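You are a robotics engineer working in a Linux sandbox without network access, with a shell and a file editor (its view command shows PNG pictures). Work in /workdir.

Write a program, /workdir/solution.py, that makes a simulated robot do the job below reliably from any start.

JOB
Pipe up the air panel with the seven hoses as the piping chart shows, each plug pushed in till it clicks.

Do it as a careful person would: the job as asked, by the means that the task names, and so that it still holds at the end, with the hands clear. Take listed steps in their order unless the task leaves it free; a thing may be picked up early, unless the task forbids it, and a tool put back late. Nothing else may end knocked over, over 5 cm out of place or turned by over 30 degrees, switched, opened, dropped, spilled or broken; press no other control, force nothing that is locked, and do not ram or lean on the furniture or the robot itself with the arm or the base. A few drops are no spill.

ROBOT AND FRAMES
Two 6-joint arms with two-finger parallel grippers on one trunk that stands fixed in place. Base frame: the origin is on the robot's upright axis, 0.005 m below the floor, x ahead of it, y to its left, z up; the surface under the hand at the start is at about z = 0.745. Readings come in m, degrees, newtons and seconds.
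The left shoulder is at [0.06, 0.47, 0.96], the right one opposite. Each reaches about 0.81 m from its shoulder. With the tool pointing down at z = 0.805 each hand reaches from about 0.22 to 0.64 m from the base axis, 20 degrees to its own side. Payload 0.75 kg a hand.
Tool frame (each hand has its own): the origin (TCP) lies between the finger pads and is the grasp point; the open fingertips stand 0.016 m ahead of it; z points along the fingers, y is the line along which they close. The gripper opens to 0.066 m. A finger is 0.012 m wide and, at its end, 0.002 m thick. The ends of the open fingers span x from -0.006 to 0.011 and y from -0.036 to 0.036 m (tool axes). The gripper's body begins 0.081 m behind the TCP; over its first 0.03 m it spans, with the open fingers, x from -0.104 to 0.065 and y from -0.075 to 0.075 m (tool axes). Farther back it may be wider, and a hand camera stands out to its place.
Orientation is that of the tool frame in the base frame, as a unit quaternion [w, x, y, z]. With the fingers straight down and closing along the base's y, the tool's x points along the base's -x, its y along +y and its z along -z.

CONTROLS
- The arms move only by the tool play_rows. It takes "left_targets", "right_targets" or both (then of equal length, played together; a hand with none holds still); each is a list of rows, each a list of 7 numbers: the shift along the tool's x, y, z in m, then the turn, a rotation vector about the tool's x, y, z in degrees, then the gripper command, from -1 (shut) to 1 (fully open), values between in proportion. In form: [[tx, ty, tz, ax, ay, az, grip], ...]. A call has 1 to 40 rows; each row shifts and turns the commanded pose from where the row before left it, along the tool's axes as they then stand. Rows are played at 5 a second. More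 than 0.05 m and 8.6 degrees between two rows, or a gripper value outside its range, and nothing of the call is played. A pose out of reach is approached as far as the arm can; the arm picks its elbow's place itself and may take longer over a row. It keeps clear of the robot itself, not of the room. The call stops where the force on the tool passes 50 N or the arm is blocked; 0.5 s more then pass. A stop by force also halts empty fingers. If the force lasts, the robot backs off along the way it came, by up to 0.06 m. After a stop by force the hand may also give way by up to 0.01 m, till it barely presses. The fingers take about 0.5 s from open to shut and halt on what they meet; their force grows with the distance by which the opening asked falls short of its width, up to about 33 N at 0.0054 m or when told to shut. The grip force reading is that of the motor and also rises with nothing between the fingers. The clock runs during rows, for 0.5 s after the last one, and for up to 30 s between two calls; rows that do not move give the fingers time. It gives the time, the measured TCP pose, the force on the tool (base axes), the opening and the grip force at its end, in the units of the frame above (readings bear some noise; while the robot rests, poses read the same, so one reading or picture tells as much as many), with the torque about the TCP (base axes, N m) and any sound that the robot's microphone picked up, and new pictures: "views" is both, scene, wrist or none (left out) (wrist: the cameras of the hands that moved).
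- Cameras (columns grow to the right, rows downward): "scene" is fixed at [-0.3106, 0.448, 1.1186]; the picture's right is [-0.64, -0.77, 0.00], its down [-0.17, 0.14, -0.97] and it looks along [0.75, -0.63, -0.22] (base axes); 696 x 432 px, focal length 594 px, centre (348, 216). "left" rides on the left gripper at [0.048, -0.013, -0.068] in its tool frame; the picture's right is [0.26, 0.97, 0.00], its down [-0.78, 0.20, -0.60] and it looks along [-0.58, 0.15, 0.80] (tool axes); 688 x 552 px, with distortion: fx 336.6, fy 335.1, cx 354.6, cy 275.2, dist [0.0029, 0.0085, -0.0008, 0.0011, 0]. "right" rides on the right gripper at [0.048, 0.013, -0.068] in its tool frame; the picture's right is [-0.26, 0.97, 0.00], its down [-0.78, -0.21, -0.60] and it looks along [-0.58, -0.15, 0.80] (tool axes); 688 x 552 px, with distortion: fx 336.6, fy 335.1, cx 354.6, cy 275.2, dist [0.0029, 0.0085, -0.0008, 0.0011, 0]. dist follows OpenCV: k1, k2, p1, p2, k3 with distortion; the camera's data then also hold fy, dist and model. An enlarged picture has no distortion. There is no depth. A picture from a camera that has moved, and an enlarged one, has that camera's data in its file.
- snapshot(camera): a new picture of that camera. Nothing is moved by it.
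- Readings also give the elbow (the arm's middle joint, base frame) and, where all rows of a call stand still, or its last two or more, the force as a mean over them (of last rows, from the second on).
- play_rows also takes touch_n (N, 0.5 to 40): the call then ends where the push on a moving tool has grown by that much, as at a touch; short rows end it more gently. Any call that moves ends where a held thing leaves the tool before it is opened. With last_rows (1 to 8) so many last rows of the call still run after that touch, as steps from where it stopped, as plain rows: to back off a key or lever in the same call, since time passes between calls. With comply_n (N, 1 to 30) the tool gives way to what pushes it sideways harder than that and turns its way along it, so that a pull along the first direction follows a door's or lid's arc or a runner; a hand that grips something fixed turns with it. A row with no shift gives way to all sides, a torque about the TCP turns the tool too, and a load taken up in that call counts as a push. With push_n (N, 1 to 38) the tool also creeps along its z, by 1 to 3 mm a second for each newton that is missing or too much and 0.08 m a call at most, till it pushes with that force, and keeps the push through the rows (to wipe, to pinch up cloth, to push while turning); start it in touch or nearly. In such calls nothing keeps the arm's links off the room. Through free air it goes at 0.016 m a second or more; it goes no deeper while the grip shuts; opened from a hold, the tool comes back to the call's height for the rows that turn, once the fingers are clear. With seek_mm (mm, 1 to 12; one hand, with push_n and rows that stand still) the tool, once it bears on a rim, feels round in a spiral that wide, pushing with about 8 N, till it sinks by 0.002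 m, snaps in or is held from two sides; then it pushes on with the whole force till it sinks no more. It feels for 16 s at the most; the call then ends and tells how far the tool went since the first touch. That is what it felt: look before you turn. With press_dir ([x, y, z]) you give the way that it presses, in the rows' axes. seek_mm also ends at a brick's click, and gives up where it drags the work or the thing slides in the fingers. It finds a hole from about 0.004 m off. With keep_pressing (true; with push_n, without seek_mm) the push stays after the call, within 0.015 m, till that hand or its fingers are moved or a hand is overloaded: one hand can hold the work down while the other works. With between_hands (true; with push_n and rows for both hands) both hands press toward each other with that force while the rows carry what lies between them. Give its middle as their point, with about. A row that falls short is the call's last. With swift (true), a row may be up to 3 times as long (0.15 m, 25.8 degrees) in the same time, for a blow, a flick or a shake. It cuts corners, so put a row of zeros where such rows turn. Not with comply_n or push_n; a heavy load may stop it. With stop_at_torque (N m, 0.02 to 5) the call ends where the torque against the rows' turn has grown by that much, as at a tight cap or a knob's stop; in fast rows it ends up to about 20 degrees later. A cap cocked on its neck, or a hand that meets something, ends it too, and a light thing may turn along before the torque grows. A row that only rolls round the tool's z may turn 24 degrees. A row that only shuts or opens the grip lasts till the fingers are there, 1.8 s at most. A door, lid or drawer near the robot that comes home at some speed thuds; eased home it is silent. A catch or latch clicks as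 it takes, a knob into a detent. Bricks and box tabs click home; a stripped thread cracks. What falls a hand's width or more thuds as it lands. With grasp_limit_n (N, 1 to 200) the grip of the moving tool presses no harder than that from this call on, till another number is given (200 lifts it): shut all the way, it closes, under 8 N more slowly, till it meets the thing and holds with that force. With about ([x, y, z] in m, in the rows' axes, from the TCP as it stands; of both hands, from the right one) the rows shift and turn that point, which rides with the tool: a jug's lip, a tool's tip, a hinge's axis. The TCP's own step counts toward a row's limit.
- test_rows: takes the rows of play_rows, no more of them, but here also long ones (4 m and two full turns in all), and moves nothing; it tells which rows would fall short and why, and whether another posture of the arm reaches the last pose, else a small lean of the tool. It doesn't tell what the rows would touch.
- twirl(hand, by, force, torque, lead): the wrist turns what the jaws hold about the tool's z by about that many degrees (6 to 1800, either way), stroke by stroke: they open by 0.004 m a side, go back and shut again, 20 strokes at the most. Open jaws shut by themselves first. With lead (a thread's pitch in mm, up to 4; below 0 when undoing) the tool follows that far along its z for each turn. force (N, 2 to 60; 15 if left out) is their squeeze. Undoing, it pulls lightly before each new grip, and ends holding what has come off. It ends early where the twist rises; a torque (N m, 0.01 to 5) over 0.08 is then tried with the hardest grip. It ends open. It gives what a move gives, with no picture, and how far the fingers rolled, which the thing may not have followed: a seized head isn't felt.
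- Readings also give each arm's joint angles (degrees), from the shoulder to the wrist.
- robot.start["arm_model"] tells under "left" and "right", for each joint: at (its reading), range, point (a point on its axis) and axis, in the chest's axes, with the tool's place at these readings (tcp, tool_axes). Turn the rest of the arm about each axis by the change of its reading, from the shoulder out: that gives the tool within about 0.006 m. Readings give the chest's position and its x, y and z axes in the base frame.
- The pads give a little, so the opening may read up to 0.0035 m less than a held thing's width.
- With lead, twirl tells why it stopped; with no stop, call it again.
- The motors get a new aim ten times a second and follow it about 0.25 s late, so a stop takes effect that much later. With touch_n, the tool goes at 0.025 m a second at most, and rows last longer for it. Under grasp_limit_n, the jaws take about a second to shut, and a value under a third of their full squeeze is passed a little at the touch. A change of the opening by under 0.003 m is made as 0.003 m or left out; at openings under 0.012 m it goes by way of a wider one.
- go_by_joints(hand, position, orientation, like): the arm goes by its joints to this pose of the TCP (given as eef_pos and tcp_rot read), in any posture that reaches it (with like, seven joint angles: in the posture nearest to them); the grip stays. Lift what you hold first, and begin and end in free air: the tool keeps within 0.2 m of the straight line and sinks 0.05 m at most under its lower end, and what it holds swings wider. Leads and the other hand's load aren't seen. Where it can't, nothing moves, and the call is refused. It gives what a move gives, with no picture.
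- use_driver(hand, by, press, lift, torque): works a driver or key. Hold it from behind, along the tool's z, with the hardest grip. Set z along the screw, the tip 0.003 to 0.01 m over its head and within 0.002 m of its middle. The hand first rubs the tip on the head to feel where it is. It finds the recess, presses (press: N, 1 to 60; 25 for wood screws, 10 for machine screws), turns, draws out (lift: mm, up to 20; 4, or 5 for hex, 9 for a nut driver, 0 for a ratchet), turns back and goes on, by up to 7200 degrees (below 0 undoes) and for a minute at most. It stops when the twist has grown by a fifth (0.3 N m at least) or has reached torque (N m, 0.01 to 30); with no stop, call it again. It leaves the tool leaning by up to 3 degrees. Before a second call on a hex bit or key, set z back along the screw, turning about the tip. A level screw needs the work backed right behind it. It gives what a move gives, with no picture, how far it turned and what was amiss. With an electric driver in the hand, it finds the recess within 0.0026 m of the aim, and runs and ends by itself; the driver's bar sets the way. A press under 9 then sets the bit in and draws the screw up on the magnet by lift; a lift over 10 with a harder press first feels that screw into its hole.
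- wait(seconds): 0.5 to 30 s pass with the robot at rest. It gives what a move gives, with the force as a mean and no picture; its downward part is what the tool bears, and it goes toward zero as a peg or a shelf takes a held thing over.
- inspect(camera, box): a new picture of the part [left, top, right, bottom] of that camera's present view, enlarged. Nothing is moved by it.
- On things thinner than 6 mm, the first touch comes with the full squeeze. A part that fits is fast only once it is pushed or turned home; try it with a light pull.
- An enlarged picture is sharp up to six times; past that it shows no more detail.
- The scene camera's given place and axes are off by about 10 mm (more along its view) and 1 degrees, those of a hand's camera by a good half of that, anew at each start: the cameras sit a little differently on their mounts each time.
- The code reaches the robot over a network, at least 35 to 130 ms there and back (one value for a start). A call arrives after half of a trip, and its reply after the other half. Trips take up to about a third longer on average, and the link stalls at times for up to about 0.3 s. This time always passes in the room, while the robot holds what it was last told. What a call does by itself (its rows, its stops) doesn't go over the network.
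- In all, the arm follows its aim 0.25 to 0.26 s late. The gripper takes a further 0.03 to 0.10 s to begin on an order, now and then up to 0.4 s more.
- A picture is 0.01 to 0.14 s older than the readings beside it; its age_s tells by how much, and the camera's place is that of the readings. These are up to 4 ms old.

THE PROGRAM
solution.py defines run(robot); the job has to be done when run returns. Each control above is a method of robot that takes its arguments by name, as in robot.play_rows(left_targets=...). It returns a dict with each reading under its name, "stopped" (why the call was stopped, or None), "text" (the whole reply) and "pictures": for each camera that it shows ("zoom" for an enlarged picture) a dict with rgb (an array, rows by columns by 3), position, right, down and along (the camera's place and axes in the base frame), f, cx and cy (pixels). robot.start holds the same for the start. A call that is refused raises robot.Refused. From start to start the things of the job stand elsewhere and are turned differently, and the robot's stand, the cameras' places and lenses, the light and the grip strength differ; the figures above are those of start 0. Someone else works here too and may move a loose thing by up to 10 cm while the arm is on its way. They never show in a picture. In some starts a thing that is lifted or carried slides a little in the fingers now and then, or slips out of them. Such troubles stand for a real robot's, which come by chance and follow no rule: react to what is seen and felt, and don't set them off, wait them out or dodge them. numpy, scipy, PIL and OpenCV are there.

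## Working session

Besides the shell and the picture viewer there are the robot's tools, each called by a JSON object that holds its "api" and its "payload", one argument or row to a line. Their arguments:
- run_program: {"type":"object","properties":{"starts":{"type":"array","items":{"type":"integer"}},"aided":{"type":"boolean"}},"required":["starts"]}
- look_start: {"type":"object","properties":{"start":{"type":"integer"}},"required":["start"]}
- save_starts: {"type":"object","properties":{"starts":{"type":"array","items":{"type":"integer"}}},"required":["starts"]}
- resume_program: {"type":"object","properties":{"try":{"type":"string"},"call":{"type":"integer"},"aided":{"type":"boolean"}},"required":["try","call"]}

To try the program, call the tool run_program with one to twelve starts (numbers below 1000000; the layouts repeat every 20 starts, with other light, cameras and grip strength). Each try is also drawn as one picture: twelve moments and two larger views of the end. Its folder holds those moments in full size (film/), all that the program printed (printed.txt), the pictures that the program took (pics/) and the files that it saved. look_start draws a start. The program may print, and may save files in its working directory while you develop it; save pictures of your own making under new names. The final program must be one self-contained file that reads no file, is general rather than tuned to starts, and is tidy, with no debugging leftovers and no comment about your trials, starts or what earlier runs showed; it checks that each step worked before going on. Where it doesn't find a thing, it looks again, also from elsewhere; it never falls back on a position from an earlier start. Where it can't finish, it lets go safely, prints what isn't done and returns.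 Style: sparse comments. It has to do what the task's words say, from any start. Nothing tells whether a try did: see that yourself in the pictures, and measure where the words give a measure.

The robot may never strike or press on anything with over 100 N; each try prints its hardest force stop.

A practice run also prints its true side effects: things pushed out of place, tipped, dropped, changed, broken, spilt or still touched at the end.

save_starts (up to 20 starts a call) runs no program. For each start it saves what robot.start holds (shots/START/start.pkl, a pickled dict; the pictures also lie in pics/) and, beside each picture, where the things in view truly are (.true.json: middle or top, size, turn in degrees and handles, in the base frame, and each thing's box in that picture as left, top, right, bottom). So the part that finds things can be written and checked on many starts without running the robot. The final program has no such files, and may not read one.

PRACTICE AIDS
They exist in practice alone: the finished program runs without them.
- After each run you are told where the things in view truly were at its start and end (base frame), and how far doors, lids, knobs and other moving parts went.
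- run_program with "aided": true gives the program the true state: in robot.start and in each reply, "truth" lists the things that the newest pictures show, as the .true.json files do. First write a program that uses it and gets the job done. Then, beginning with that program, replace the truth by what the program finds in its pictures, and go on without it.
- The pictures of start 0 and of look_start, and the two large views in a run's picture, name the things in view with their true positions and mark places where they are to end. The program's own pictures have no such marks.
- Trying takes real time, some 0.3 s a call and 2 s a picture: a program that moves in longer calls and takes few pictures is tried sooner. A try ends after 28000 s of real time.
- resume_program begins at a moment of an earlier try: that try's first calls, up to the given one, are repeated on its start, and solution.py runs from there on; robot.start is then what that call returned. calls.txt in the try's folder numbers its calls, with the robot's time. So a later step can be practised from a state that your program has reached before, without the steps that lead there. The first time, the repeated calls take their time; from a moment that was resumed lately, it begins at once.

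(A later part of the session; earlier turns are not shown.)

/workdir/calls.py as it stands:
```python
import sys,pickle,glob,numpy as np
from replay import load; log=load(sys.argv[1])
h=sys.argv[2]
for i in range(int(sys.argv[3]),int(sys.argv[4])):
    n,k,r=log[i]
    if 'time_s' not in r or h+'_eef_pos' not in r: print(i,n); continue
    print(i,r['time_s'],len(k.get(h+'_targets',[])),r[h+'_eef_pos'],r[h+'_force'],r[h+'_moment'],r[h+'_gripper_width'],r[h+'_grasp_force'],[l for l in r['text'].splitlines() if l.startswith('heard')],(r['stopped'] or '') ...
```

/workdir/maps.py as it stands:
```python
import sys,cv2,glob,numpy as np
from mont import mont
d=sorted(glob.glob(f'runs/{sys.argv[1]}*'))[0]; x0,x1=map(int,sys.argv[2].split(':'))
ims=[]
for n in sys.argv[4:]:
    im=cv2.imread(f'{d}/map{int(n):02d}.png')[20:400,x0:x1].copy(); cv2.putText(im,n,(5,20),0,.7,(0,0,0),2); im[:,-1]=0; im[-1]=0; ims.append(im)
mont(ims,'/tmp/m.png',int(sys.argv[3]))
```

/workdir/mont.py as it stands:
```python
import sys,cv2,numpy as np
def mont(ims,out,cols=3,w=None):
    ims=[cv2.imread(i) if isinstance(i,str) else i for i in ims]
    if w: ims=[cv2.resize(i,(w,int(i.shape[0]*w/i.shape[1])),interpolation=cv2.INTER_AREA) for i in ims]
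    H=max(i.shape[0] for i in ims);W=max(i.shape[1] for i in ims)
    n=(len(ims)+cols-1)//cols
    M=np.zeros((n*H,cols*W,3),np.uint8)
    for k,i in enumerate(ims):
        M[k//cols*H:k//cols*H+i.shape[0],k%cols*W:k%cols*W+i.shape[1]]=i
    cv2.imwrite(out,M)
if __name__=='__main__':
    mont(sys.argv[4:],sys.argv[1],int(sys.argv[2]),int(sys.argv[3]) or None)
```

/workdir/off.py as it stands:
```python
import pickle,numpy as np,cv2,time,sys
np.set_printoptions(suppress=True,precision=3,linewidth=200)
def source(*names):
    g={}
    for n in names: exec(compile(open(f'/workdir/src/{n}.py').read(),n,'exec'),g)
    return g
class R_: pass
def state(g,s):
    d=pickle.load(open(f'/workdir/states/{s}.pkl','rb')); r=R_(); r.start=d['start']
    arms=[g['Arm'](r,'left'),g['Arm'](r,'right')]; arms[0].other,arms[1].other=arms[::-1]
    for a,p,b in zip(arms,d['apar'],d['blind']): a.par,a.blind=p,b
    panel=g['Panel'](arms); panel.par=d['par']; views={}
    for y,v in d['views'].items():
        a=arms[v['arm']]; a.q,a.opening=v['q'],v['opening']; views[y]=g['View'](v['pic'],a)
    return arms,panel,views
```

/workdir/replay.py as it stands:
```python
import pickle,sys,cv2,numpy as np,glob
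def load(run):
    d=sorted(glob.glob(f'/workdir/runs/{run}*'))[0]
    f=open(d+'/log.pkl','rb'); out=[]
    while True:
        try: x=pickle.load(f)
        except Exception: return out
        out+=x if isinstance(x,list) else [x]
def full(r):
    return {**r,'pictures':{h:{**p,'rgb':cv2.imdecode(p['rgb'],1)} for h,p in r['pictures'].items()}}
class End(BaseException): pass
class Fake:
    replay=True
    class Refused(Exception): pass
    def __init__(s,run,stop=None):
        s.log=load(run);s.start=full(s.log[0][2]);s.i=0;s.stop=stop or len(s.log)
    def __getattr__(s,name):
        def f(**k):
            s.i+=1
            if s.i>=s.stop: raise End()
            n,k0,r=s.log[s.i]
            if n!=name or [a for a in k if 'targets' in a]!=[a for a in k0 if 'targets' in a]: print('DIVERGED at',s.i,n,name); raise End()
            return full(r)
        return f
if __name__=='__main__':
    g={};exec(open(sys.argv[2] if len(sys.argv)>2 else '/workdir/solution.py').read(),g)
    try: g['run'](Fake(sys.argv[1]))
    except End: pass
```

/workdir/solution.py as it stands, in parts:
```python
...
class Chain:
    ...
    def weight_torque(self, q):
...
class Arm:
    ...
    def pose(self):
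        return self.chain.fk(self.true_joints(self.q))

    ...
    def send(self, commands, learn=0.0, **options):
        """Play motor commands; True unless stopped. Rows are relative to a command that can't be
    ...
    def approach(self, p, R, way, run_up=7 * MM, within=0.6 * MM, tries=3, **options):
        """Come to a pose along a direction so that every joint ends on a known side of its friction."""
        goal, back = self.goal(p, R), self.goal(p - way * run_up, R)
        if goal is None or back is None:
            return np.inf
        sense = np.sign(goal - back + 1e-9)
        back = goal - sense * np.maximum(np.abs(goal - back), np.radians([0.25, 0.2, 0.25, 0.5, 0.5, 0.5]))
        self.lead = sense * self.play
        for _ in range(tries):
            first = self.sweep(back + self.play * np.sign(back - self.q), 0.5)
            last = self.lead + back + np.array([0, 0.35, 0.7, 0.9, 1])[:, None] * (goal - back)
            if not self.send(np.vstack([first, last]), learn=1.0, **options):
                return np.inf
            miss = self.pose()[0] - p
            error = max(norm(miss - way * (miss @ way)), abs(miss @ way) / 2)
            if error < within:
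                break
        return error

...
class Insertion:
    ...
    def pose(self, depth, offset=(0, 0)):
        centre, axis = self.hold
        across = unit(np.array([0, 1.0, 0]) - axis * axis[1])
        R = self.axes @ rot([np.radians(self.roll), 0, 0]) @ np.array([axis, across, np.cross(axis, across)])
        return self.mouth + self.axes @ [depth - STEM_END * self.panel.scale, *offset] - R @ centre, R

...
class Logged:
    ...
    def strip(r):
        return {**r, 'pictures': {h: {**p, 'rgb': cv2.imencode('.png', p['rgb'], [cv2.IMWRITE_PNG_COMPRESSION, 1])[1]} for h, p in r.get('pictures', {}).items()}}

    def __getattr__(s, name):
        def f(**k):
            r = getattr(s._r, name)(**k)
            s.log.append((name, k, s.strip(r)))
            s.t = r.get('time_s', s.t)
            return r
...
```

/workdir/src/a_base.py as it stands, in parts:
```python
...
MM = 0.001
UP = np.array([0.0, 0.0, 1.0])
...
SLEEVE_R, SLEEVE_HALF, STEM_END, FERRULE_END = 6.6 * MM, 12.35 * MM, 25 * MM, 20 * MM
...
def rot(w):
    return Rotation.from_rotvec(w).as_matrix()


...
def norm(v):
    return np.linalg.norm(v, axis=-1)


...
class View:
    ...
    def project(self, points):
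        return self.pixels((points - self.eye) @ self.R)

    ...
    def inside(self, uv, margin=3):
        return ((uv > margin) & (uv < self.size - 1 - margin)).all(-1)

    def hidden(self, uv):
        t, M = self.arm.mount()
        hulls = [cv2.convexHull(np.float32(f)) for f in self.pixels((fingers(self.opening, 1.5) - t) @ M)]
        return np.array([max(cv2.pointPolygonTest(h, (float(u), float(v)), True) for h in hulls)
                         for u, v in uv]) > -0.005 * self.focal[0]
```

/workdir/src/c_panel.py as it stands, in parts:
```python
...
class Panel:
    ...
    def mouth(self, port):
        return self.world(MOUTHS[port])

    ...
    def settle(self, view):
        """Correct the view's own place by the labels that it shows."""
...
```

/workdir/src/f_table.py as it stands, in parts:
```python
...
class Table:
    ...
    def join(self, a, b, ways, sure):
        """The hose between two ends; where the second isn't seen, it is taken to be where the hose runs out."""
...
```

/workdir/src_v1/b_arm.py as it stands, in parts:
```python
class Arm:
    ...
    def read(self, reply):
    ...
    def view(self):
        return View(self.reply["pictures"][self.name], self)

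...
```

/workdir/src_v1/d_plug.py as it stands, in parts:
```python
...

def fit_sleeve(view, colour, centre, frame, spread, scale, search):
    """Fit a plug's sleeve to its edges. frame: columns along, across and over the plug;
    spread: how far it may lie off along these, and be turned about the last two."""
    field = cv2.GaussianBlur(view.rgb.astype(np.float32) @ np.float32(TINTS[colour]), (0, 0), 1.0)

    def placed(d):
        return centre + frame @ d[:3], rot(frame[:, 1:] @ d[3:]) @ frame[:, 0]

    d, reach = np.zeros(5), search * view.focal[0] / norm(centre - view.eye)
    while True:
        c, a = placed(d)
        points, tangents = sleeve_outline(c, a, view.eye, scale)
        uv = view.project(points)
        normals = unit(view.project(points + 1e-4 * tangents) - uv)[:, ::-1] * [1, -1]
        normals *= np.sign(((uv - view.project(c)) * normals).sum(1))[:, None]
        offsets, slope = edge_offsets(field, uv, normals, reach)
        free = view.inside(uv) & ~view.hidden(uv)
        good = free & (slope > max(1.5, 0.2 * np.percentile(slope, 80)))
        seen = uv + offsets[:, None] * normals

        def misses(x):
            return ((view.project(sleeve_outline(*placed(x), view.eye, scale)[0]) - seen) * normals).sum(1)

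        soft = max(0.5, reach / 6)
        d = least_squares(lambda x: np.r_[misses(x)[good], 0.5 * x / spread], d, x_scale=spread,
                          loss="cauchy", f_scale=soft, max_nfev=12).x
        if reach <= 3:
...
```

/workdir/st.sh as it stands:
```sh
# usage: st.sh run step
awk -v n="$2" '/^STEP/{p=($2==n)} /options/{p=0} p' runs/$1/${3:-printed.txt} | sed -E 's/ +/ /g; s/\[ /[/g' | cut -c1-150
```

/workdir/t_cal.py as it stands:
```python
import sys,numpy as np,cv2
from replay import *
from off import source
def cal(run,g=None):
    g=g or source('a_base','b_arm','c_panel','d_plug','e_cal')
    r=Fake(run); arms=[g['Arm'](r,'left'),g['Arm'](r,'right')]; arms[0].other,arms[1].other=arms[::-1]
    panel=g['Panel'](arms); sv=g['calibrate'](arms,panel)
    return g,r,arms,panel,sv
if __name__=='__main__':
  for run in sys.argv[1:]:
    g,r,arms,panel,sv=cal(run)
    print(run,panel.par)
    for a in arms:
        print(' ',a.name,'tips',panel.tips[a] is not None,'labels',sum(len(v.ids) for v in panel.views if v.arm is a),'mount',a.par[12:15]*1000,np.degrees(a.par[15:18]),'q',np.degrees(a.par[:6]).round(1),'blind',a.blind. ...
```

```bash
cd /workdir && for x in 0:4 0:5 7:6; do sh st.sh 020_start${x%:*} ${x#*:} dbg.txt | cut -c1-120; done; ls runs/020_start7/d06* runs/020_start0/d04*; python mont.py /tmp/m.png 3 560 runs/020_start7/d06_1a.jpg runs/020_start7/d06_3h.jpg runs/020_start7/d06_4b.jpg runs/020_start7/d06_6b.jpg runs/020_start0/d04_3h.jpg runs/020_start0/d04_4b.jpg; head -1 runs/020_start7/dbg.txt
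```

```text
STEP 4 240 call 126 connect blue [439. 160.] 10 to 0 left 15 0 sure 99
 loose [1.02 -3.1 -0.61] turn -0.1 tilt 1.2 q 0.93
 down [-0.72 2.24 -0.49] width 0.0125 33.2
 hold [-0.66 0.16 11.4 ] pitch 13.2 q 0.83 0.0125
 hold [-0.72 0.17 11.56] pitch 12.6 q 0.87 0.0125
 roll -18.0 bore [1.26 0.49 1.87]
 peck [0. 0.5] [-1.64 0.66 0.35] [3.27 0.23 -0.31]
 F 7 [4.02 0.45 -0.92] [0, 1] 0.0 [-10.2, 1.1, -1.6] 
 F 11 [6.93 0.41 -1.29] [0, 1] 0.0 [-9.9, -0.9, -3.2] 
 F 14 [9.49 0.52 -1.58] [0, 3.5] 0.0 [-16.8, 0.4, -4.7] 
 F 16 [10.34 0.46 -1.62] [-3, 1.5] 0.0 [-21.2, 6.3, -0.8] 
 F 17 [10.54 0.43 -1.61] [0, -1.5] 0.0 [-20.6, 2.6, 2.0] 
 F 18 [10.75 0.41 -1.61] [3, 1.5] 0.0 [-20.4, -2.1, -0.7] 
 F 19 [10.81 0.4 -1.77] [0, 5] 0.0 [-25.9, 3.5, -3.2] 
 F 20 [10.83 0.42 -1.78] [0, 1] 0.0 [-25.0, 3.0, 0.0] 
 F 21 [11.01 0.34 -1.67] [0, 3.5] 0.0 [-24.7, 1.4, -2.8] 
 F 22 [11.03 0.36 -1.67] [-3, 1.5] 0.0 [-25.7, 4.3, -1.1] 
 F 23 [11.7 0.58 -1.7 ] [0, -1.5] 0.0 [-27.5, 2.5, 3.9] 
 F 24 [11.83 0.51 -1.75] [3, 1.5] 0.0 [-30.0, -1.1, 0.0] 
 F 25 [11.83 0.51 -1.75] [0, 5] 0.0 [-29.8, 2.4, -2.0] 
 F 26 [11.95 0.54 -1.76] [0, 1] 0.0 [-30.7, 2.4, 0.0] 
 F 27 [11.96 0.57 -1.76] [0, 3.5] 0.0 [-32.6, 0.0, -1.7] 
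 shown {}
STEP 5 313.7 call 168 press 0 left
 sits 11.146137239342192 [0.84 0.37] 0.98 -12.0
 width 0.0055 33.2
 F 11 [8.12 0.19 -0.55] [0, 1] 0.0 [-16.5, 2.3, 1.9] 
 F 14 [8.22 -0. -0.55] [0, 3.5] 0.0 [-20.5, 2.6, 0.3] 
 F 16 [8.32 -0.06 -0.57] [-3, 1.5] 0.0 [-20.3, 2.9, -0.1] 
 F 17 [9.49 0.15 -0.3 ] [0, -1.5] 0.0 [-20.0, 0.2, 3.1] 
 F 18 [10.61 0.04 -0.44] [3, 1.5] 0.0 [-22.5, -0.8, 1.2] 
 F 19 [11.71 0.09 -0.33] [0, 5] 0.0 [-23.9, 2.3, -3.3] click 
 shown {}
STEP 6 353 call 183 connect blue [360. 5.] 5 to 0 left 15 0 sure 99
 loose [-0.69 0.61 -0.39] turn 3.5 tilt 0.9 q 0.95
 down [1.43 0.15 0.83] width 0.0119 32.8
 hold [2.41 0.14 12.07] pitch 14.3 q 0.96 0.0119
 hold [2.57 0.1 11.74] pitch 14.2 q 0.96 0.0119
 roll -12.0 bore [1.04 0.69 1.47]
 peck [0. 0.5] [-2.22 0.51 2.13] [3.05 0.56 0.89]
 F 7 [3.09 0.38 0.62] [0, 1] 0.0 [-11.0, 2.1, 1.4] 
 peck [0. 1.6] [-1.85 0.27 1.41] [3.09 0.33 0.74]
 F 7 [3.3 0.37 0.57] [0, 1] 0.0 [-12.0, 2.5, 1.3] 
 hold [2.49 0.11 11.91] pitch 13.4 q 0.92 0.0119
 roll -12.0 bore [0.96 0.77 1.31]
 peck [1.6 1. ] [-1.36 2.34 0.88] [3.33 2.48 1.1 ]
 F 7 [3.44 2.4 1.08] [0, 1] 0.0 [-10.7, 2.6, -0.9] 
 F 11 [3.5 2.52 1.01] [0, 1] 0.0 [-15.7, 1.9, -0.7] 
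 F 14 [3.77 2.65 1.55] [0, 3.5] 0.0 [-21.2, 3.4, -1.8] 
 F 16 [4.14 2.33 1.56] [-3, 1.5] 0.0 [-21.8, 4.2, -0.2] 
 F 17 [4.8 2.39 1.56] [0, -1.5] 0.0 [-18.8, 0.0, 1.6] 
 F 18 [6.46 2.81 2.12] [3, 1.5] 0.0 [-19.8, -1.2, 0.4] 
 F 19 [18.48 4.82 10.67] [0, 5] 0.0 [-16.8, 0.2, 4.9] 
 shown {0: 0.0}
runs/020_start0/d04_1a.jpg
runs/020_start0/d04_2h.jpg
runs/020_start0/d04_3h.jpg
runs/020_start0/d04_4b.jpg
runs/020_start7/d06_1a.jpg
runs/020_start7/d06_2h.jpg
runs/020_start7/d06_3h.jpg
runs/020_start7/d06_4b.jpg
runs/020_start7/d06_5h.jpg
runs/020_start7/d06_6b.jpg
panel [565.56 213.06 775.66   1.95 101.04]
```

View /tmp/m.png

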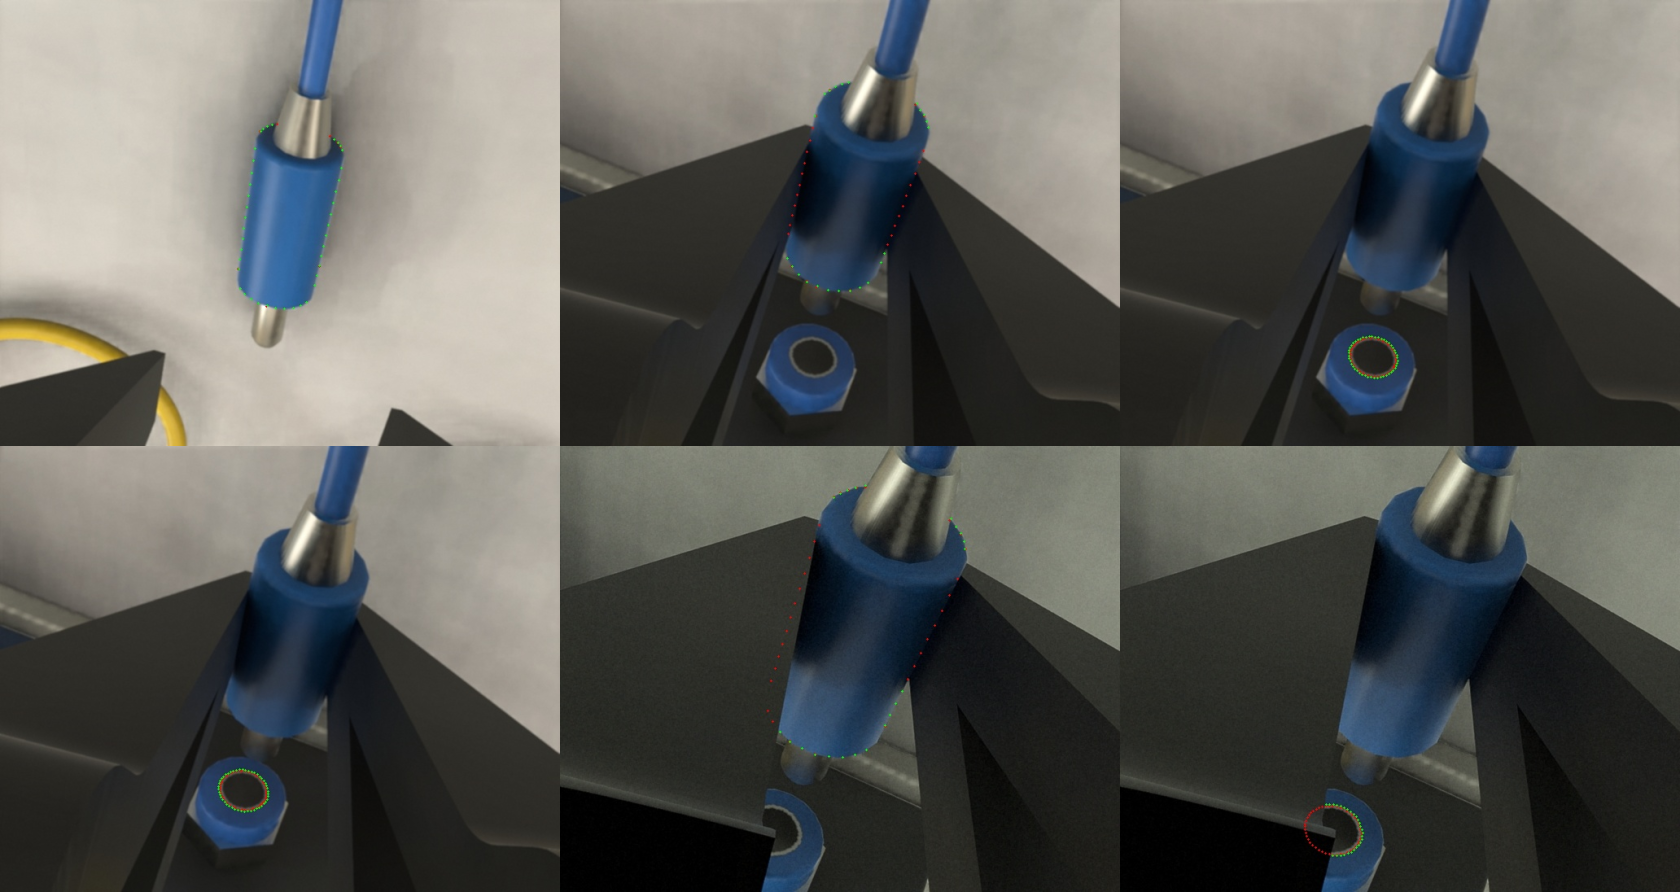

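```bash
cd /workdir && cat > bores.py <<'E'
import re,glob,sys,numpy as np
V=lambda s:np.array(s.split(),float)
for f in sorted(sum((glob.glob(f'runs/{a}*/dbg.txt') for a in sys.argv[1:]),[])):
    out=['    ']*14; t=open(f).read()
    for st in t.split('STEP ')[1:]:
        m=re.search(r'bore \[(.*?)\]',st); p=re.search(r'to (\d+) (\w)',st)
        if m: v=V(m[1]); out[int(p[1])]='%+3d%s'%(10*np.sign(v[2])*np.hypot(v[0],v[2]),p[2])
        elif 'bore None' in st: out[int(p[1])]='  -'+p[2]
    print(f[5:-8].replace('_start',':').ljust(7),*out,t.split('\n')[0].split()[2])
E
python bores.py 020
```

```text
020:0   +22l +17l       -2r       -5r  +0r  -1r  +0r                          156.74
020:1    +8l  +3l  +2l  +3l  +0l  +3l  +3l  +0l  -1l  +2l  +1r  -1r  +2r  +7r 444.02
020:10   +4l  +5l  +2l  +1r  -2l  +3r  +4r  +2r  +4r  +3r  +5r  +5r  +7r  +4r 188.34
020:11   +8l  +7l  +5l  +4l  -4l  +3r  +0r  +2r  +3r  +1r  +4r  +4r  +4r  +3r 227.13
020:2                             +6l  +7l                                    402.11
020:3   +11l  +8l  +4l  +0l  -1l  +1r  +6r  +6r  +5r  +5r  +5r  +8r  +8r  +6r 208.9
020:4    +6l  +4l  +2l  +2l  -3l  +0l  +1l  +0l  -2l  +6r  +4r  -1r  +2r  +2r 368.66
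020:5   +17l +15l +12l  +9l  +9l  +6l  +5l  +2l +11r +14r +12r +17r +21r +23r 375.13
020:6    +1l  +0l  +2l  -3r  -4l  -4r  -4r  -6r  -4r  -7r  -5r  -5r  -4r  -6r 113.26
020:7   +17l       +5l       +1l  +3r  +4r                                    213.06
020:8    +7l  +4l  +7l  +5l  +6l  +4l  +5l   -r  +3l   -r   -r   -r   -r   -r 358.12
020:9   +16l +14l +12l +12l  +9l  +6l  +7l +10l  +5l  +4l -11r   -r  -4r   -r 476.8
```

```bash
cd /workdir && python maps.py 020_start1 200:860 3 3 6 7 15 18 19 20 21 22 && for x in 4:14 8:17 6:8; do sh st.sh 020_start${x%:*} ${x#*:} dbg.txt | cut -c1-120; done; python calls.py 020_start4 left 338 345;  python calls.py 020_start8 right 438 446; grep -h 'F 11' runs/020_start*/dbg.txt | sed -E 's/.*F 11 \[ *//' | awk '{print $1}' | sort -n | head -12 | tr '\n' ' '
```

```text
STEP 14 717 call 337 connect yellow [366. -11.] -175 to 7 left 10 8 sure 99
 loose [-1.57 0.46 0.73] turn -0.7 tilt 1.4 q 0.95
TROUBLE can't come down on it ['', '']
 shown {}
STEP 17 917 call 437 connect red [377. -269.] 50 to 10 right 10 0 sure 99
 loose [2.75 2.62 -0.69] turn -2.1 tilt 1.8 q 0.93
TROUBLE can't come down on it ['', '']
 shown {}
STEP 8 379 call 209 shift green [11, 13] right plug [342. -267.] -> [297. -102.] 0.034
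 loose [3.36 0.89 -5.49] turn 3.8 tilt 16.7 q 0.5
TROUBLE the plug isn't where it was ['', '']
 shown {}
338 725.0 24 [0.3871, 0.0004, 0.8671] [-3.5, 5.4, 0.2] [-0.03, -0.01, 0.09] 0.0296 0.1 [] 
339 726.9 5 [0.3704, -0.0129, 0.7945] [1.0, 0.1, 1.1] [0.07, -0.01, 0.01] 0.0296 0.1 [] 
340 inspect
341 730.2 8 [0.3664, -0.0118, 0.7585] [-0.4, 0.4, 2.0] [0.05, -0.02, 0.06] 0.0248 0.2 [] 
342 732.9 9 [0.3648, -0.0126, 0.7598] [-1.3, 1.2, 1.4] [0.05, -0.01, 0.03] 0.0248 0.0 [] 
343 735.7 9 [0.3708, -0.0148, 0.7621] [0.0, -1.2, 0.5] [0.04, -0.01, 0.06] 0.0248 0.1 [] 
344 737.0 2 [0.37, -0.0144, 0.7618] [-0.7, 1.1, 0.7] [-0.04, -0.01, 0.05] 0.0248 0.0 [] 
438 922.0 10 [0.368, -0.276, 0.8895] [2.1, 1.8, -0.5] [-0.01, 0.07, -0.05] 0.0295 0.0 [] 
439 923.9 5 [0.3752, -0.2629, 0.8099] [1.0, -0.1, 1.3] [-0.04, 0.02, -0.04] 0.0295 0.1 [] 
440 inspect
441 927.4 8 [0.3784, -0.2605, 0.7726] [0.5, 0.0, 1.4] [-0.06, 0.04, 0.01] 0.0244 0.1 [] 
442 930.0 8 [0.3761, -0.2621, 0.7739] [0.9, -0.5, 1.4] [-0.06, 0.05, -0.05] 0.0244 0.0 [] 
443 932.5 8 [0.3743, -0.263, 0.7724] [-1.4, -0.5, 0.6] [0.01, 0.01, -0.05] 0.0244 0.0 [] 
444 933.8 2 [0.3743, -0.263, 0.7724] [-1.5, -1.2, 1.4] [-0.03, 0.03, -0.02] 0.0244 0.0 [] 
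445 935.9 6 [0.3767, -0.2652, 0.839] [0.3, 0.3, -2.5] [0.0, -0.06, 0.0] 0.0244 0.0 [] 
3.5 4.91 5.7 6.01 6.24 6.64 6.68 6.71 6.73 6.74 6.77 6.83 
```

View /tmp/m.png

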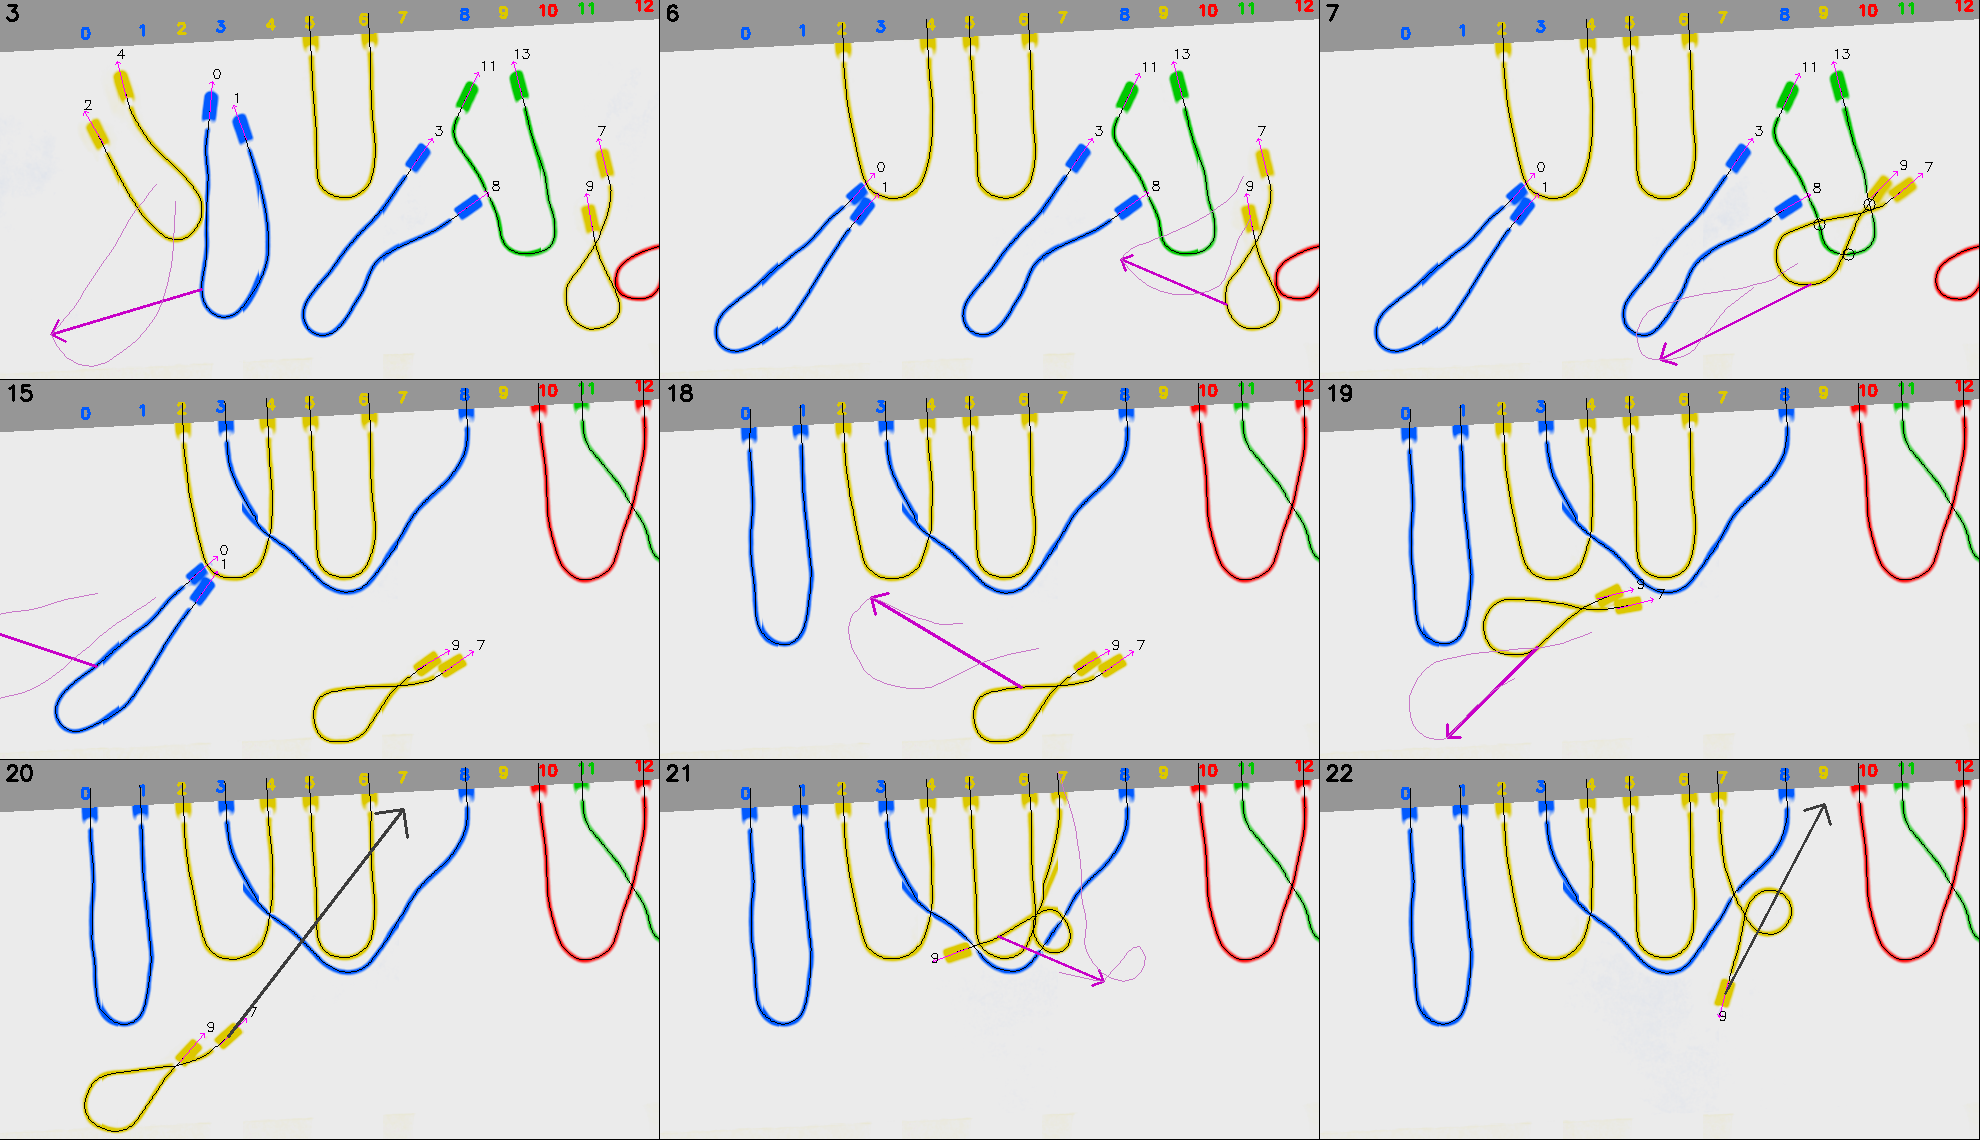

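```bash
cd /workdir && cat > t_app.py <<'E'
import sys,pickle,numpy as np,os,resource
from replay import *
run=sys.argv[1]
src=open(sorted(glob.glob(f'runs/{run}*'))[0]+'/solution.py').read()
src=src.replace("""            if not self.send(np.vstack([first, last]), learn=1.0, **options):
                return np.inf
""","""            q0,c0=self.q.copy(),self.cmd.copy()
            if not self.send(np.vstack([first, last]), learn=1.0, **options):
                return np.inf
            DATA.append(dict(arm=self.name,n=_,way=way,goal=goal,back=back,q0=q0,c0=c0,q=self.q.copy(),sense=sense,miss=self.pose()[0]-p,call=len(ROBOT.log)-1,tau=self.chain.weight_torque(goal)))
""").replace("s.log.append((name, k, s.strip(r)))","s.log.append(0)")
g={'DATA':[]}; exec(src,g); F=Fake(run)
os.makedirs('/tmp/rp',exist_ok=True); os.chdir('/tmp/rp')
import time; t=time.time()
try: g['run'](F)
except End: pass
pickle.dump(g['DATA'],open(f'/tmp/rp/{run}.pkl','wb')); print(len(g['DATA']),resource.getrusage(0).ru_maxrss/1e3,'MB',time.time()-t)
E
ls -la runs/020_start8/log.pkl; (timeout 550 python t_app.py 020_start8 & timeout 550 python t_app.py 020_start4; wait)
```

```text
-rw-r--r-- 1 agent agent 120464741 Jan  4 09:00 runs/020_start8/log.pkl
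Trying again: can't come down on it
robot time 1136.8 real 87 calls 516
107 464.512 MB 87.51383209228516
Trying again: can't come down on it
robot time 1283.9 real 99 calls 601
104 491.212 MB 99.313241481781
```

```bash
cd /workdir && (timeout 550 python t_app.py 020_start5 & timeout 550 python t_app.py 020_start6; wait) >/dev/null; python - <<'E'
import pickle,numpy as np
np.set_printoptions(suppress=True,precision=2,linewidth=200)
for s in (4,8,5,6):
    D=pickle.load(open(f'/tmp/rp/020_start{s}.pkl','rb'))
    for kind in ('down','in'):
        for n in (0,1,2):
            d=[x for x in D if (x['way'][2]<-.5)==(kind=='down') and x['n']==n]
            if not d: continue
            e=np.degrees([(x['q']-x['goal'])*x['sense'] for x in d]); lat=[np.linalg.norm(x['miss']-x['way']*(x['miss']@x['way']))*1e3 for x in d]
            print(s,kind,n,len(d),'mean',e.mean(0),'sd',e.std(0),'lat med %.1f max %.1f'%(np.median(lat),max(lat)))
    for x in D:
        if (s,x['call']) in ((4,341),(4,342),(4,343),(8,441),(8,442),(8,443),(5,387),(5,388),(5,389),(5,390)): print('   ',x['call'],'run',np.degrees(x['goal']-x['back']),'q0-back',np.degrees(x['q0']-x['back']),'err',np.degrees(x['q']-x['goal']))
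E
```

```text
4 down 0 20 mean [ 0.05  0.15  0.    0.05 -0.07 -0.09] sd [0.13 0.22 0.29 0.23 0.23 0.22] lat med 1.3 max 4.0
4 down 1 14 mean [ 0.02 -0.02  0.03 -0.09 -0.05 -0.14] sd [0.12 0.18 0.34 0.3  0.21 0.31] lat med 1.2 max 3.0
4 down 2 9 mean [-0.08  0.08 -0.02  0.11  0.06  0.11] sd [0.12 0.26 0.36 0.21 0.18 0.25] lat med 1.6 max 3.4
4 in 0 29 mean [ 0.02 -0.01  0.03  0.11  0.11  0.07] sd [0.12 0.23 0.4  0.38 0.26 0.31] lat med 1.2 max 3.3
4 in 1 19 mean [ 0.02  0.05  0.07  0.03  0.01 -0.02] sd [0.1  0.17 0.29 0.24 0.3  0.27] lat med 0.9 max 1.7
4 in 2 9 mean [-0.06 -0.11 -0.14 -0.13 -0.   -0.17] sd [0.11 0.15 0.27 0.26 0.25 0.27] lat med 0.7 max 2.1
    341 run [ 0.25  0.7   0.25  0.5  -0.71 -0.5 ] q0-back [ 0.03 -2.22 -0.81  0.2   3.02  1.03] err [ 0.12  0.24 -0.15 -0.31  0.46  0.42]
    342 run [ 0.25  0.7   0.25  0.5  -0.71 -0.5 ] q0-back [ 0.37  0.95  0.1   0.19 -0.25 -0.08] err [ 0.18 -0.23  0.6   0.14 -0.14 -0.12]
    343 run [ 0.25  0.7   0.25  0.5  -0.71 -0.5 ] q0-back [ 0.43  0.47  0.85  0.64 -0.85 -0.62] err [-0.14  0.2  -0.73 -0.    0.04  0.14]
8 down 0 19 mean [ 0.07  0.1   0.    0.08 -0.07 -0.02] sd [0.14 0.19 0.24 0.26 0.25 0.24] lat med 1.5 max 3.2
8 down 1 15 mean [-0.02  0.03 -0.09 -0.11 -0.05 -0.18] sd [0.15 0.17 0.33 0.22 0.29 0.23] lat med 1.4 max 3.3
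8 down 2 11 mean [ 0.01 -0.01  0.    0.03 -0.02  0.03] sd [0.14 0.11 0.22 0.26 0.24 0.28] lat med 1.3 max 3.2
8 in 0 32 mean [0.04 0.05 0.11 0.17 0.17 0.02] sd [0.12 0.18 0.33 0.25 0.31 0.25] lat med 1.1 max 3.0
8 in 1 17 mean [-0.02  0.05  0.05 -0.04  0.04 -0.11] sd [0.07 0.14 0.25 0.2  0.27 0.23] lat med 0.5 max 1.5
8 in 2 7 mean [ 0.02 -0.03  0.06 -0.11  0.17  0.03] sd [0.07 0.13 0.3  0.14 0.23 0.17] lat med 0.9 max 1.4
    441 run [ 0.25  1.12  0.25  0.5  -1.2  -0.5 ] q0-back [-0.01 -4.89  0.17  0.36  4.89 -2.02] err [-0.05  0.39 -0.5   0.34  0.24 -0.27]
    442 run [ 0.25  1.12  0.25  0.5  -1.2  -0.5 ] q0-back [ 0.2   1.51 -0.25  0.84 -0.96 -0.77] err [ 0.03 -0.11  0.05 -0.12  0.25  0.45]
    443 run [ 0.25  1.12  0.25  0.5  -1.2  -0.5 ] q0-back [ 0.28  1.01  0.3   0.38 -0.94 -0.05] err [ 0.09 -0.04  0.33 -0.24  0.13  0.06]
5 down 0 9 mean [-0.17  0.55 -0.94 -0.19 -0.41 -1.6 ] sd [0.81 1.25 2.43 0.27 1.25 3.55] lat med 1.4 max 35.0
5 down 1 6 mean [-0.51  0.63 -1.27 -0.03 -0.66 -1.94] sd [1.01 1.33 2.68 0.22 1.22 4.29] lat med 1.4 max 35.2
5 down 2 4 mean [-0.69  1.46 -1.92  0.13 -0.44 -2.84] sd [1.2  2.32 3.08 0.15 0.83 4.86] lat med 1.2 max 34.3
5 in 0 11 mean [ 0.    0.05  0.05  0.06  0.08 -0.08] sd [0.1  0.09 0.13 0.35 0.17 0.25] lat med 1.0 max 2.2
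5 in 1 5 mean [ 0.03 -0.12 -0.08  0.15  0.07  0.23] sd [0.12 0.07 0.08 0.23 0.15 0.29] lat med 1.1 max 1.4
5 in 2 3 mean [-0.14  0.21  0.09 -0.39 -0.16 -0.59] sd [0.02 0.14 0.18 0.06 0.21 0.09] lat med 1.8 max 2.3
6 down 0 14 mean [-0.16 -0.05  0.52  0.04  0.3  13.2 ] sd [ 0.96  0.8   1.51  0.38  0.94 47.51] lat med 2.2 max 34.2
6 down 1 14 mean [-0.27 -0.03  0.24 -0.11  0.18 13.04] sd [ 0.94  0.46  1.53  0.21  1.29 47.56] lat med 1.3 max 34.5
6 down 2 9 mean [-0.75 -2.45  4.46 -0.15  2.05 19.95] sd [ 2.08  6.51 12.2   0.49  5.86 57.01] lat med 2.0 max 146.0
6 in 0 24 mean [-0.    0.07  0.15  0.02  0.16 -0.06] sd [0.12 0.15 0.3  0.31 0.3  0.37] lat med 1.3 max 2.5
6 in 1 14 mean [ 0.05 -0.02 -0.06 -0.05 -0.06 -0.08] sd [0.1  0.16 0.24 0.39 0.29 0.35] lat med 0.9 max 2.0
6 in 2 9 mean [-0.04  0.01 -0.   -0.01 -0.09  0.05] sd [0.13 0.12 0.2  0.38 0.21 0.46] lat med 0.9 max 1.4
```

```bash
cd /workdir && (timeout 550 python t_app.py 020_start3 & timeout 550 python t_app.py 020_start11; wait) >/dev/null; python - <<'E'
import pickle,numpy as np
np.set_printoptions(suppress=True,precision=2,linewidth=200)
A=[];B=[];MA=[];MB=[]
for s in (4,8,3,11,5,6):
    D=pickle.load(open(f'/tmp/rp/020_start{s}.pkl','rb'))
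    for x,y in zip(D,D[1:]):
        if y['n']>0 and np.abs(np.degrees([x['q']-x['goal'],y['q']-y['goal']])).max()<1.5:
            A.append(np.degrees(x['q']-x['goal']));B.append(np.degrees(y['q']-y['goal']));MA.append(x['miss']*1e3);MB.append(y['miss']*1e3)
A,B,MA,MB=map(np.array,(A,B,MA,MB));print(len(A))
print('slope',(A*B).sum(0)/(A*A).sum(0),'sdA',A.std(0),'sdB',B.std(0))
print('slope xyz',(MA*MB).sum(0)/(MA*MA).sum(0),MA.std(0),MB.std(0))
print(np.corrcoef(B.T))
E
```

```text
266
slope [-0.36 -0.37 -0.44 -0.18 -0.33 -0.22] sdA [0.14 0.19 0.3  0.32 0.26 0.32] sdB [0.11 0.16 0.27 0.29 0.26 0.32]
slope xyz [-0.37 -0.22 -0.22] [1.01 1.19 1.2 ] [0.87 0.83 0.86]
[[ 1.   -0.07  0.05 -0.6  -0.08  0.59]
 [-0.07  1.   -0.78 -0.02  0.47  0.06]
 [ 0.05 -0.78  1.    0.04 -0.71 -0.06]
 [-0.6  -0.02  0.04  1.   -0.02 -0.85]
 [-0.08  0.47 -0.71 -0.02  1.    0.01]
 [ 0.59  0.06 -0.06 -0.85  0.01  1.  ]]
```

```bash
cd /workdir && cat > t_seat.py <<'E'
from t_cal import *
import re
def looks(run,arms,r):
    """yield (step header, filled, short, views) from the log"""
    txt=open(f'runs/{run}/dbg.txt').read().split('STEP ')[1:]
    calls=[int(re.search(r'call (\d+)',s)[1]) for s in txt]+[len(r.log)-1]
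    filled={};short=set()
    for s,a,b in zip(txt,calls,calls[1:]):
        m=re.search(r'connect (\w+).* to (\d+)',s.split('\n')[0]); p=re.search(r'press (\d+)',s)
        if m and 'TROUBLE' not in s:
            filled[int(m[2])]=m[1]
            if 'click' not in s: short.add(int(m[2]))
            else: short.discard(int(m[2]))
        if p and 'click' in s: short.discard(int(p[1]))
        vs=[]
        for i in range(a+1,b+1):
            for arm in arms:
                rep=r.log[i][2]
                if arm.name in rep['pictures'] and rep[arm.name+'_eef_pos'][2]>.9: arm.read(full(rep)); vs.append(arm.view())
        yield s.split()[0],dict(filled),set(short),vs
if __name__=='__main__':
  for run in sys.argv[1:]:
    g,r,arms,panel,sv=cal(run); globals().update({k:g[k] for k in ('MM','rot','UP','STEM_END','fit_sleeve')})
    res={}
    for n,filled,short,vs in looks(run,arms,r):
        for v in vs: panel.settle(v)
        for port,c in filled.items():
            centre=panel.mouth(port)+(.013-STEM_END*panel.scale)*panel.inward
            v=min(vs,key=lambda v:abs(v.eye[1]-centre[1]))
            if abs(v.eye[1]-centre[1])>.075: continue
            s,_,q=fit_sleeve(v,c,centre,rot(UP*panel.yaw),np.array([.004,.001,.0001,.001,.001]),panel.scale,4*MM)
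            res.setdefault((port,port in short),[]).append(((s-centre)@panel.inward*1e3+13,q))
    print(run,' '.join('%d%s:%.1f-%.1f(%.1f)'%(p,'SHORT'*sh,min(x)[0],max(x)[0],min(q for _,q in x)) for (p,sh),x in sorted(res.items())))
E
(python t_seat.py 020_start6 020_start5 020_start1 & python t_seat.py 020_start8 020_start3 020_start11; wait)
```

```text
020_start6 0:18.7-18.8(0.9) 1:18.4-18.4(1.0) 1SHORT:16.2-16.2(0.8) 2:12.8-12.8(0.9) 2SHORT:12.4-12.4(0.7) 3:18.3-18.5(0.9) 3SHORT:12.3-12.3(0.8) 4:12.7-13.0(0.9) 5:12.8-13.0(0.9) 5SHORT:9.7-9.7(1.0) 6:12.7-12.9(0.9) 7:12.6-12.9(0.9) 8:18.0-18.3(0.8) 9:12.8-12.9(0.8) 10:12.8-13.0(0.9) 11:12.9-13.1(0.8) 12:12.7-12.9(0.8) 12SHORT:11.8-11.8(0.9) 13:12.9-13.2(0.8) 13SHORT:13.7-13.7(0.7)
020_start5 0:18.1-18.4(0.8) 1:13.4-18.3(0.8) 1SHORT:18.0-18.0(0.8) 2:12.3-12.5(0.8) 3:18.1-18.1(0.8) 4:12.3-12.5(0.8) 5:12.3-12.6(0.8) 6:12.2-12.5(0.8) 7:12.1-12.3(0.8) 7SHORT:9.7-10.0(0.1) 8:11.5-18.1(0.7) 9:11.8-12.1(0.8) 10:11.3-11.9(0.8) 11:12.1-12.1(0.9) 11SHORT:17.6-17.6(0.7) 12:12.5-12.7(0.8) 13:12.1-12.4(0.9)
020_start1 0:13.0-18.6(0.8) 1:12.8-13.2(0.7) 2:12.8-13.1(0.8) 3:12.8-18.4(0.7) 4:12.5-12.7(0.9) 5:12.2-12.5(0.8) 6:12.4-12.6(0.9) 7:12.4-12.5(0.9) 8:10.6-18.6(0.8) 9:12.5-12.5(0.9) 10:12.3-12.7(0.8) 11:13.0-13.1(0.8) 12:12.2-12.6(0.9) 13:13.0-13.6(0.8)
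020_start8 0:13.3-13.3(0.7) 1:13.4-17.9(0.8) 2:12.5-12.7(0.9) 2SHORT:8.4-8.4(1.0) 3:17.7-17.9(0.8) 3SHORT:17.8-17.8(0.9) 4:12.3-12.6(0.9) 5:12.3-12.6(0.9) 6:11.7-11.9(0.9) 7:12.1-12.3(0.9) 8:12.3-17.8(0.7) 9:12.0-12.2(0.8) 10:12.1-12.1(0.9) 10SHORT:8.6-8.6(1.0) 11:12.2-12.6(0.8) 12:11.6-11.7(0.9) 13:11.3-11.6(0.9) 13SHORT:11.0-11.0(0.9)
020_start3 0:11.7-19.2(0.8) 1:18.7-18.7(0.8) 2:12.7-13.2(0.8) 3:11.4-19.2(0.7) 4:12.8-12.9(0.8) 5:12.5-12.6(0.9) 6:11.9-12.2(0.9) 7:12.8-13.0(0.8) 8:11.5-18.9(0.7) 9:12.5-12.7(0.8) 10:12.8-12.9(0.9) 11:13.5-13.8(0.8) 12:13.0-13.1(0.8) 13:13.3-13.7(0.9)
020_start11 0:11.5-18.1(0.7) 1:12.2-17.9(0.7) 2:12.0-12.0(0.8) 3:11.1-17.8(0.7) 4:12.0-12.2(0.8) 5:11.0-11.5(0.9) 6:11.5-11.6(0.8) 7:11.3-11.6(0.9) 8:10.3-17.7(0.6) 9:11.6-11.8(0.8) 10:11.2-11.3(0.9) 11:12.7-12.7(0.8) 12:12.0-12.1(0.8) 13:12.5-12.8(0.9)
```

```bash
cd /workdir && python - <<'E'
import re
def sub(f,a,b):
    s=open(f).read(); assert s.count(a)==1,(f,a,s.count(a)); open(f,'w').write(s.replace(a,b))
open('ed.py','w').write('''def sub(f,a,b):
    f='/workdir/src/'+f+'.py'; s=open(f).read(); assert s.count(a)==1,(f,a,s.count(a)); open(f,'w').write(s.replace(a,b))
''')
sub('src/d_plug.py','def fit_sleeve(view, colour, centre, frame, spread, scale, search):','def fit_sleeve(view, colour, centre, frame, spread, scale, search, front=True):')
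sub('src/d_plug.py','''        free = view.inside(uv) & ~view.hidden(uv)
''','''        free = view.inside(uv) & ~view.hidden(uv)
        free[-10:] &= front
''')
sub('t_seat.py','panel.scale,4*MM)','panel.scale,4*MM,False)')
E
(python t_seat.py 020_start6 020_start5 020_start1 & python t_seat.py 020_start8 020_start3 020_start11; wait) | sed -E 's/\(0\.[6-9]\)|\(1\.0\)//g'
```

```text
020_start8 0:12.7-12.7 1:12.4-13.0 2:12.6-13.2 2SHORT:11.0-11.0 3:11.3-16.4 3SHORT:10.9-10.9 4:12.3-13.2 5:12.4-16.4 6:11.4-12.9 7:12.1-12.8 8:10.4-11.9 9:11.2-12.3 10:13.2-13.3 10SHORT:11.9-11.9 11:11.0-12.2 12:11.0-11.4 13:10.4-11.5 13SHORT:11.5-11.5
020_start3 0:11.6-11.7 1:12.4-12.4 2:12.7-13.9 3:10.6-11.6 4:11.4-13.0 5:12.2-13.0 6:11.3-13.2 7:13.1-13.7 8:10.7-11.6 9:11.2-13.5 10:12.8-13.4 11:11.7-13.0 12:12.2-12.9 13:11.6-12.5
020_start11 0:11.2-11.9 1:11.8-12.8 2:11.7-12.1 3:10.6-11.2 4:11.7-12.0 5:10.7-12.2 6:11.0-11.3 7:10.7-11.7 8:9.8-11.0 9:10.6-11.3 10:10.4-11.2 11:11.8-11.8 12:11.5-11.8 13:10.7-12.1
020_start6 0:13.2-15.9 1:13.6-13.6 1SHORT:15.1-15.1 2:13.2-14.2 2SHORT:13.9-13.9 3:12.8-17.8 3SHORT:12.0-12.0 4:13.0-13.9 5:12.9-13.7 5SHORT:12.9-12.9 6:13.2-16.3 7:13.1-16.6 8:12.7-17.0 9:15.0-16.4 10:13.4-16.3 11:17.2-17.5 12:15.6-16.0 12SHORT:14.1-14.1 13:16.6-17.3 13SHORT:14.2-14.2
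020_start5 0:12.3-13.2 1:12.8-13.0 1SHORT:13.5-13.5 2:13.4-17.7 3:11.2-13.2 4:12.0-13.2 5:12.4-14.7 6:11.8-13.5 7:11.6-12.5 7SHORT:13.0-13.0(0.0) 8:10.9-12.1 9:10.9-11.7 10:10.8-12.0 11:10.8-10.8 11SHORT:13.6-13.6 12:11.9-12.7 13:11.2-11.8
020_start1 0:12.6-13.4 1:12.2-12.8 2:12.3-13.1 3:12.2-13.1 4:12.1-12.6 5:11.7-12.3 6:12.0-12.7 7:12.0-12.2 8:10.7-10.9 9:12.1-12.1 10:11.6-12.9 11:11.1-13.0 12:11.1-13.1 13:11.2-12.2
```

```bash
cd /workdir && python - <<'E'
from ed import sub
sub('d_plug','def fit_sleeve(view, colour, centre, frame, spread, scale, search, front=True):','def fit_sleeve(view, colour, centre, frame, spread, scale, search):')
sub('d_plug','''        free[-10:] &= front
''','')
E
cat > t_seat2.py <<'E'
from t_seat import *
from mont import mont
from scipy import ndimage as ndi
rows=[]
for run in sys.argv[1:]:
    g,r,arms,panel,sv=cal(run); globals().update({k:g[k] for k in ('MM','rot','UP','STEM_END','fit_sleeve')})
    tiles={}
    for n,filled,short,vs in looks(run,arms,r):
        for v in vs: panel.settle(v)
        for port,c in filled.items():
            m=panel.mouth(port); v=min(vs,key=lambda v:abs(v.eye[1]-m[1]))
            if abs(v.eye[1]-m[1])>.075: continue
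            P=m+np.stack(np.broadcast_arrays(np.arange(20,-50,-.25)[:,None],np.arange(12,-12,-.25)[None],0),-1)*MM@rot(UP*panel.yaw).T
            im=cv2.remap(v.rgb,np.float32(v.project(P)),None,cv2.INTER_CUBIC)[...,::-1].copy()
            cv2.putText(im,str(port)+'S'*(port in short),(2,270),0,.5,(0,0,0),1); im[80::40,:8]=255
            tiles[port,port not in short]=im
    rows.append(np.hstack([tiles[k] for k in sorted(tiles)]))
mont(rows,'/tmp/m.png',1)
E
python t_seat2.py 020_start6 020_start8 020_start5
```

```text
(no output)
```

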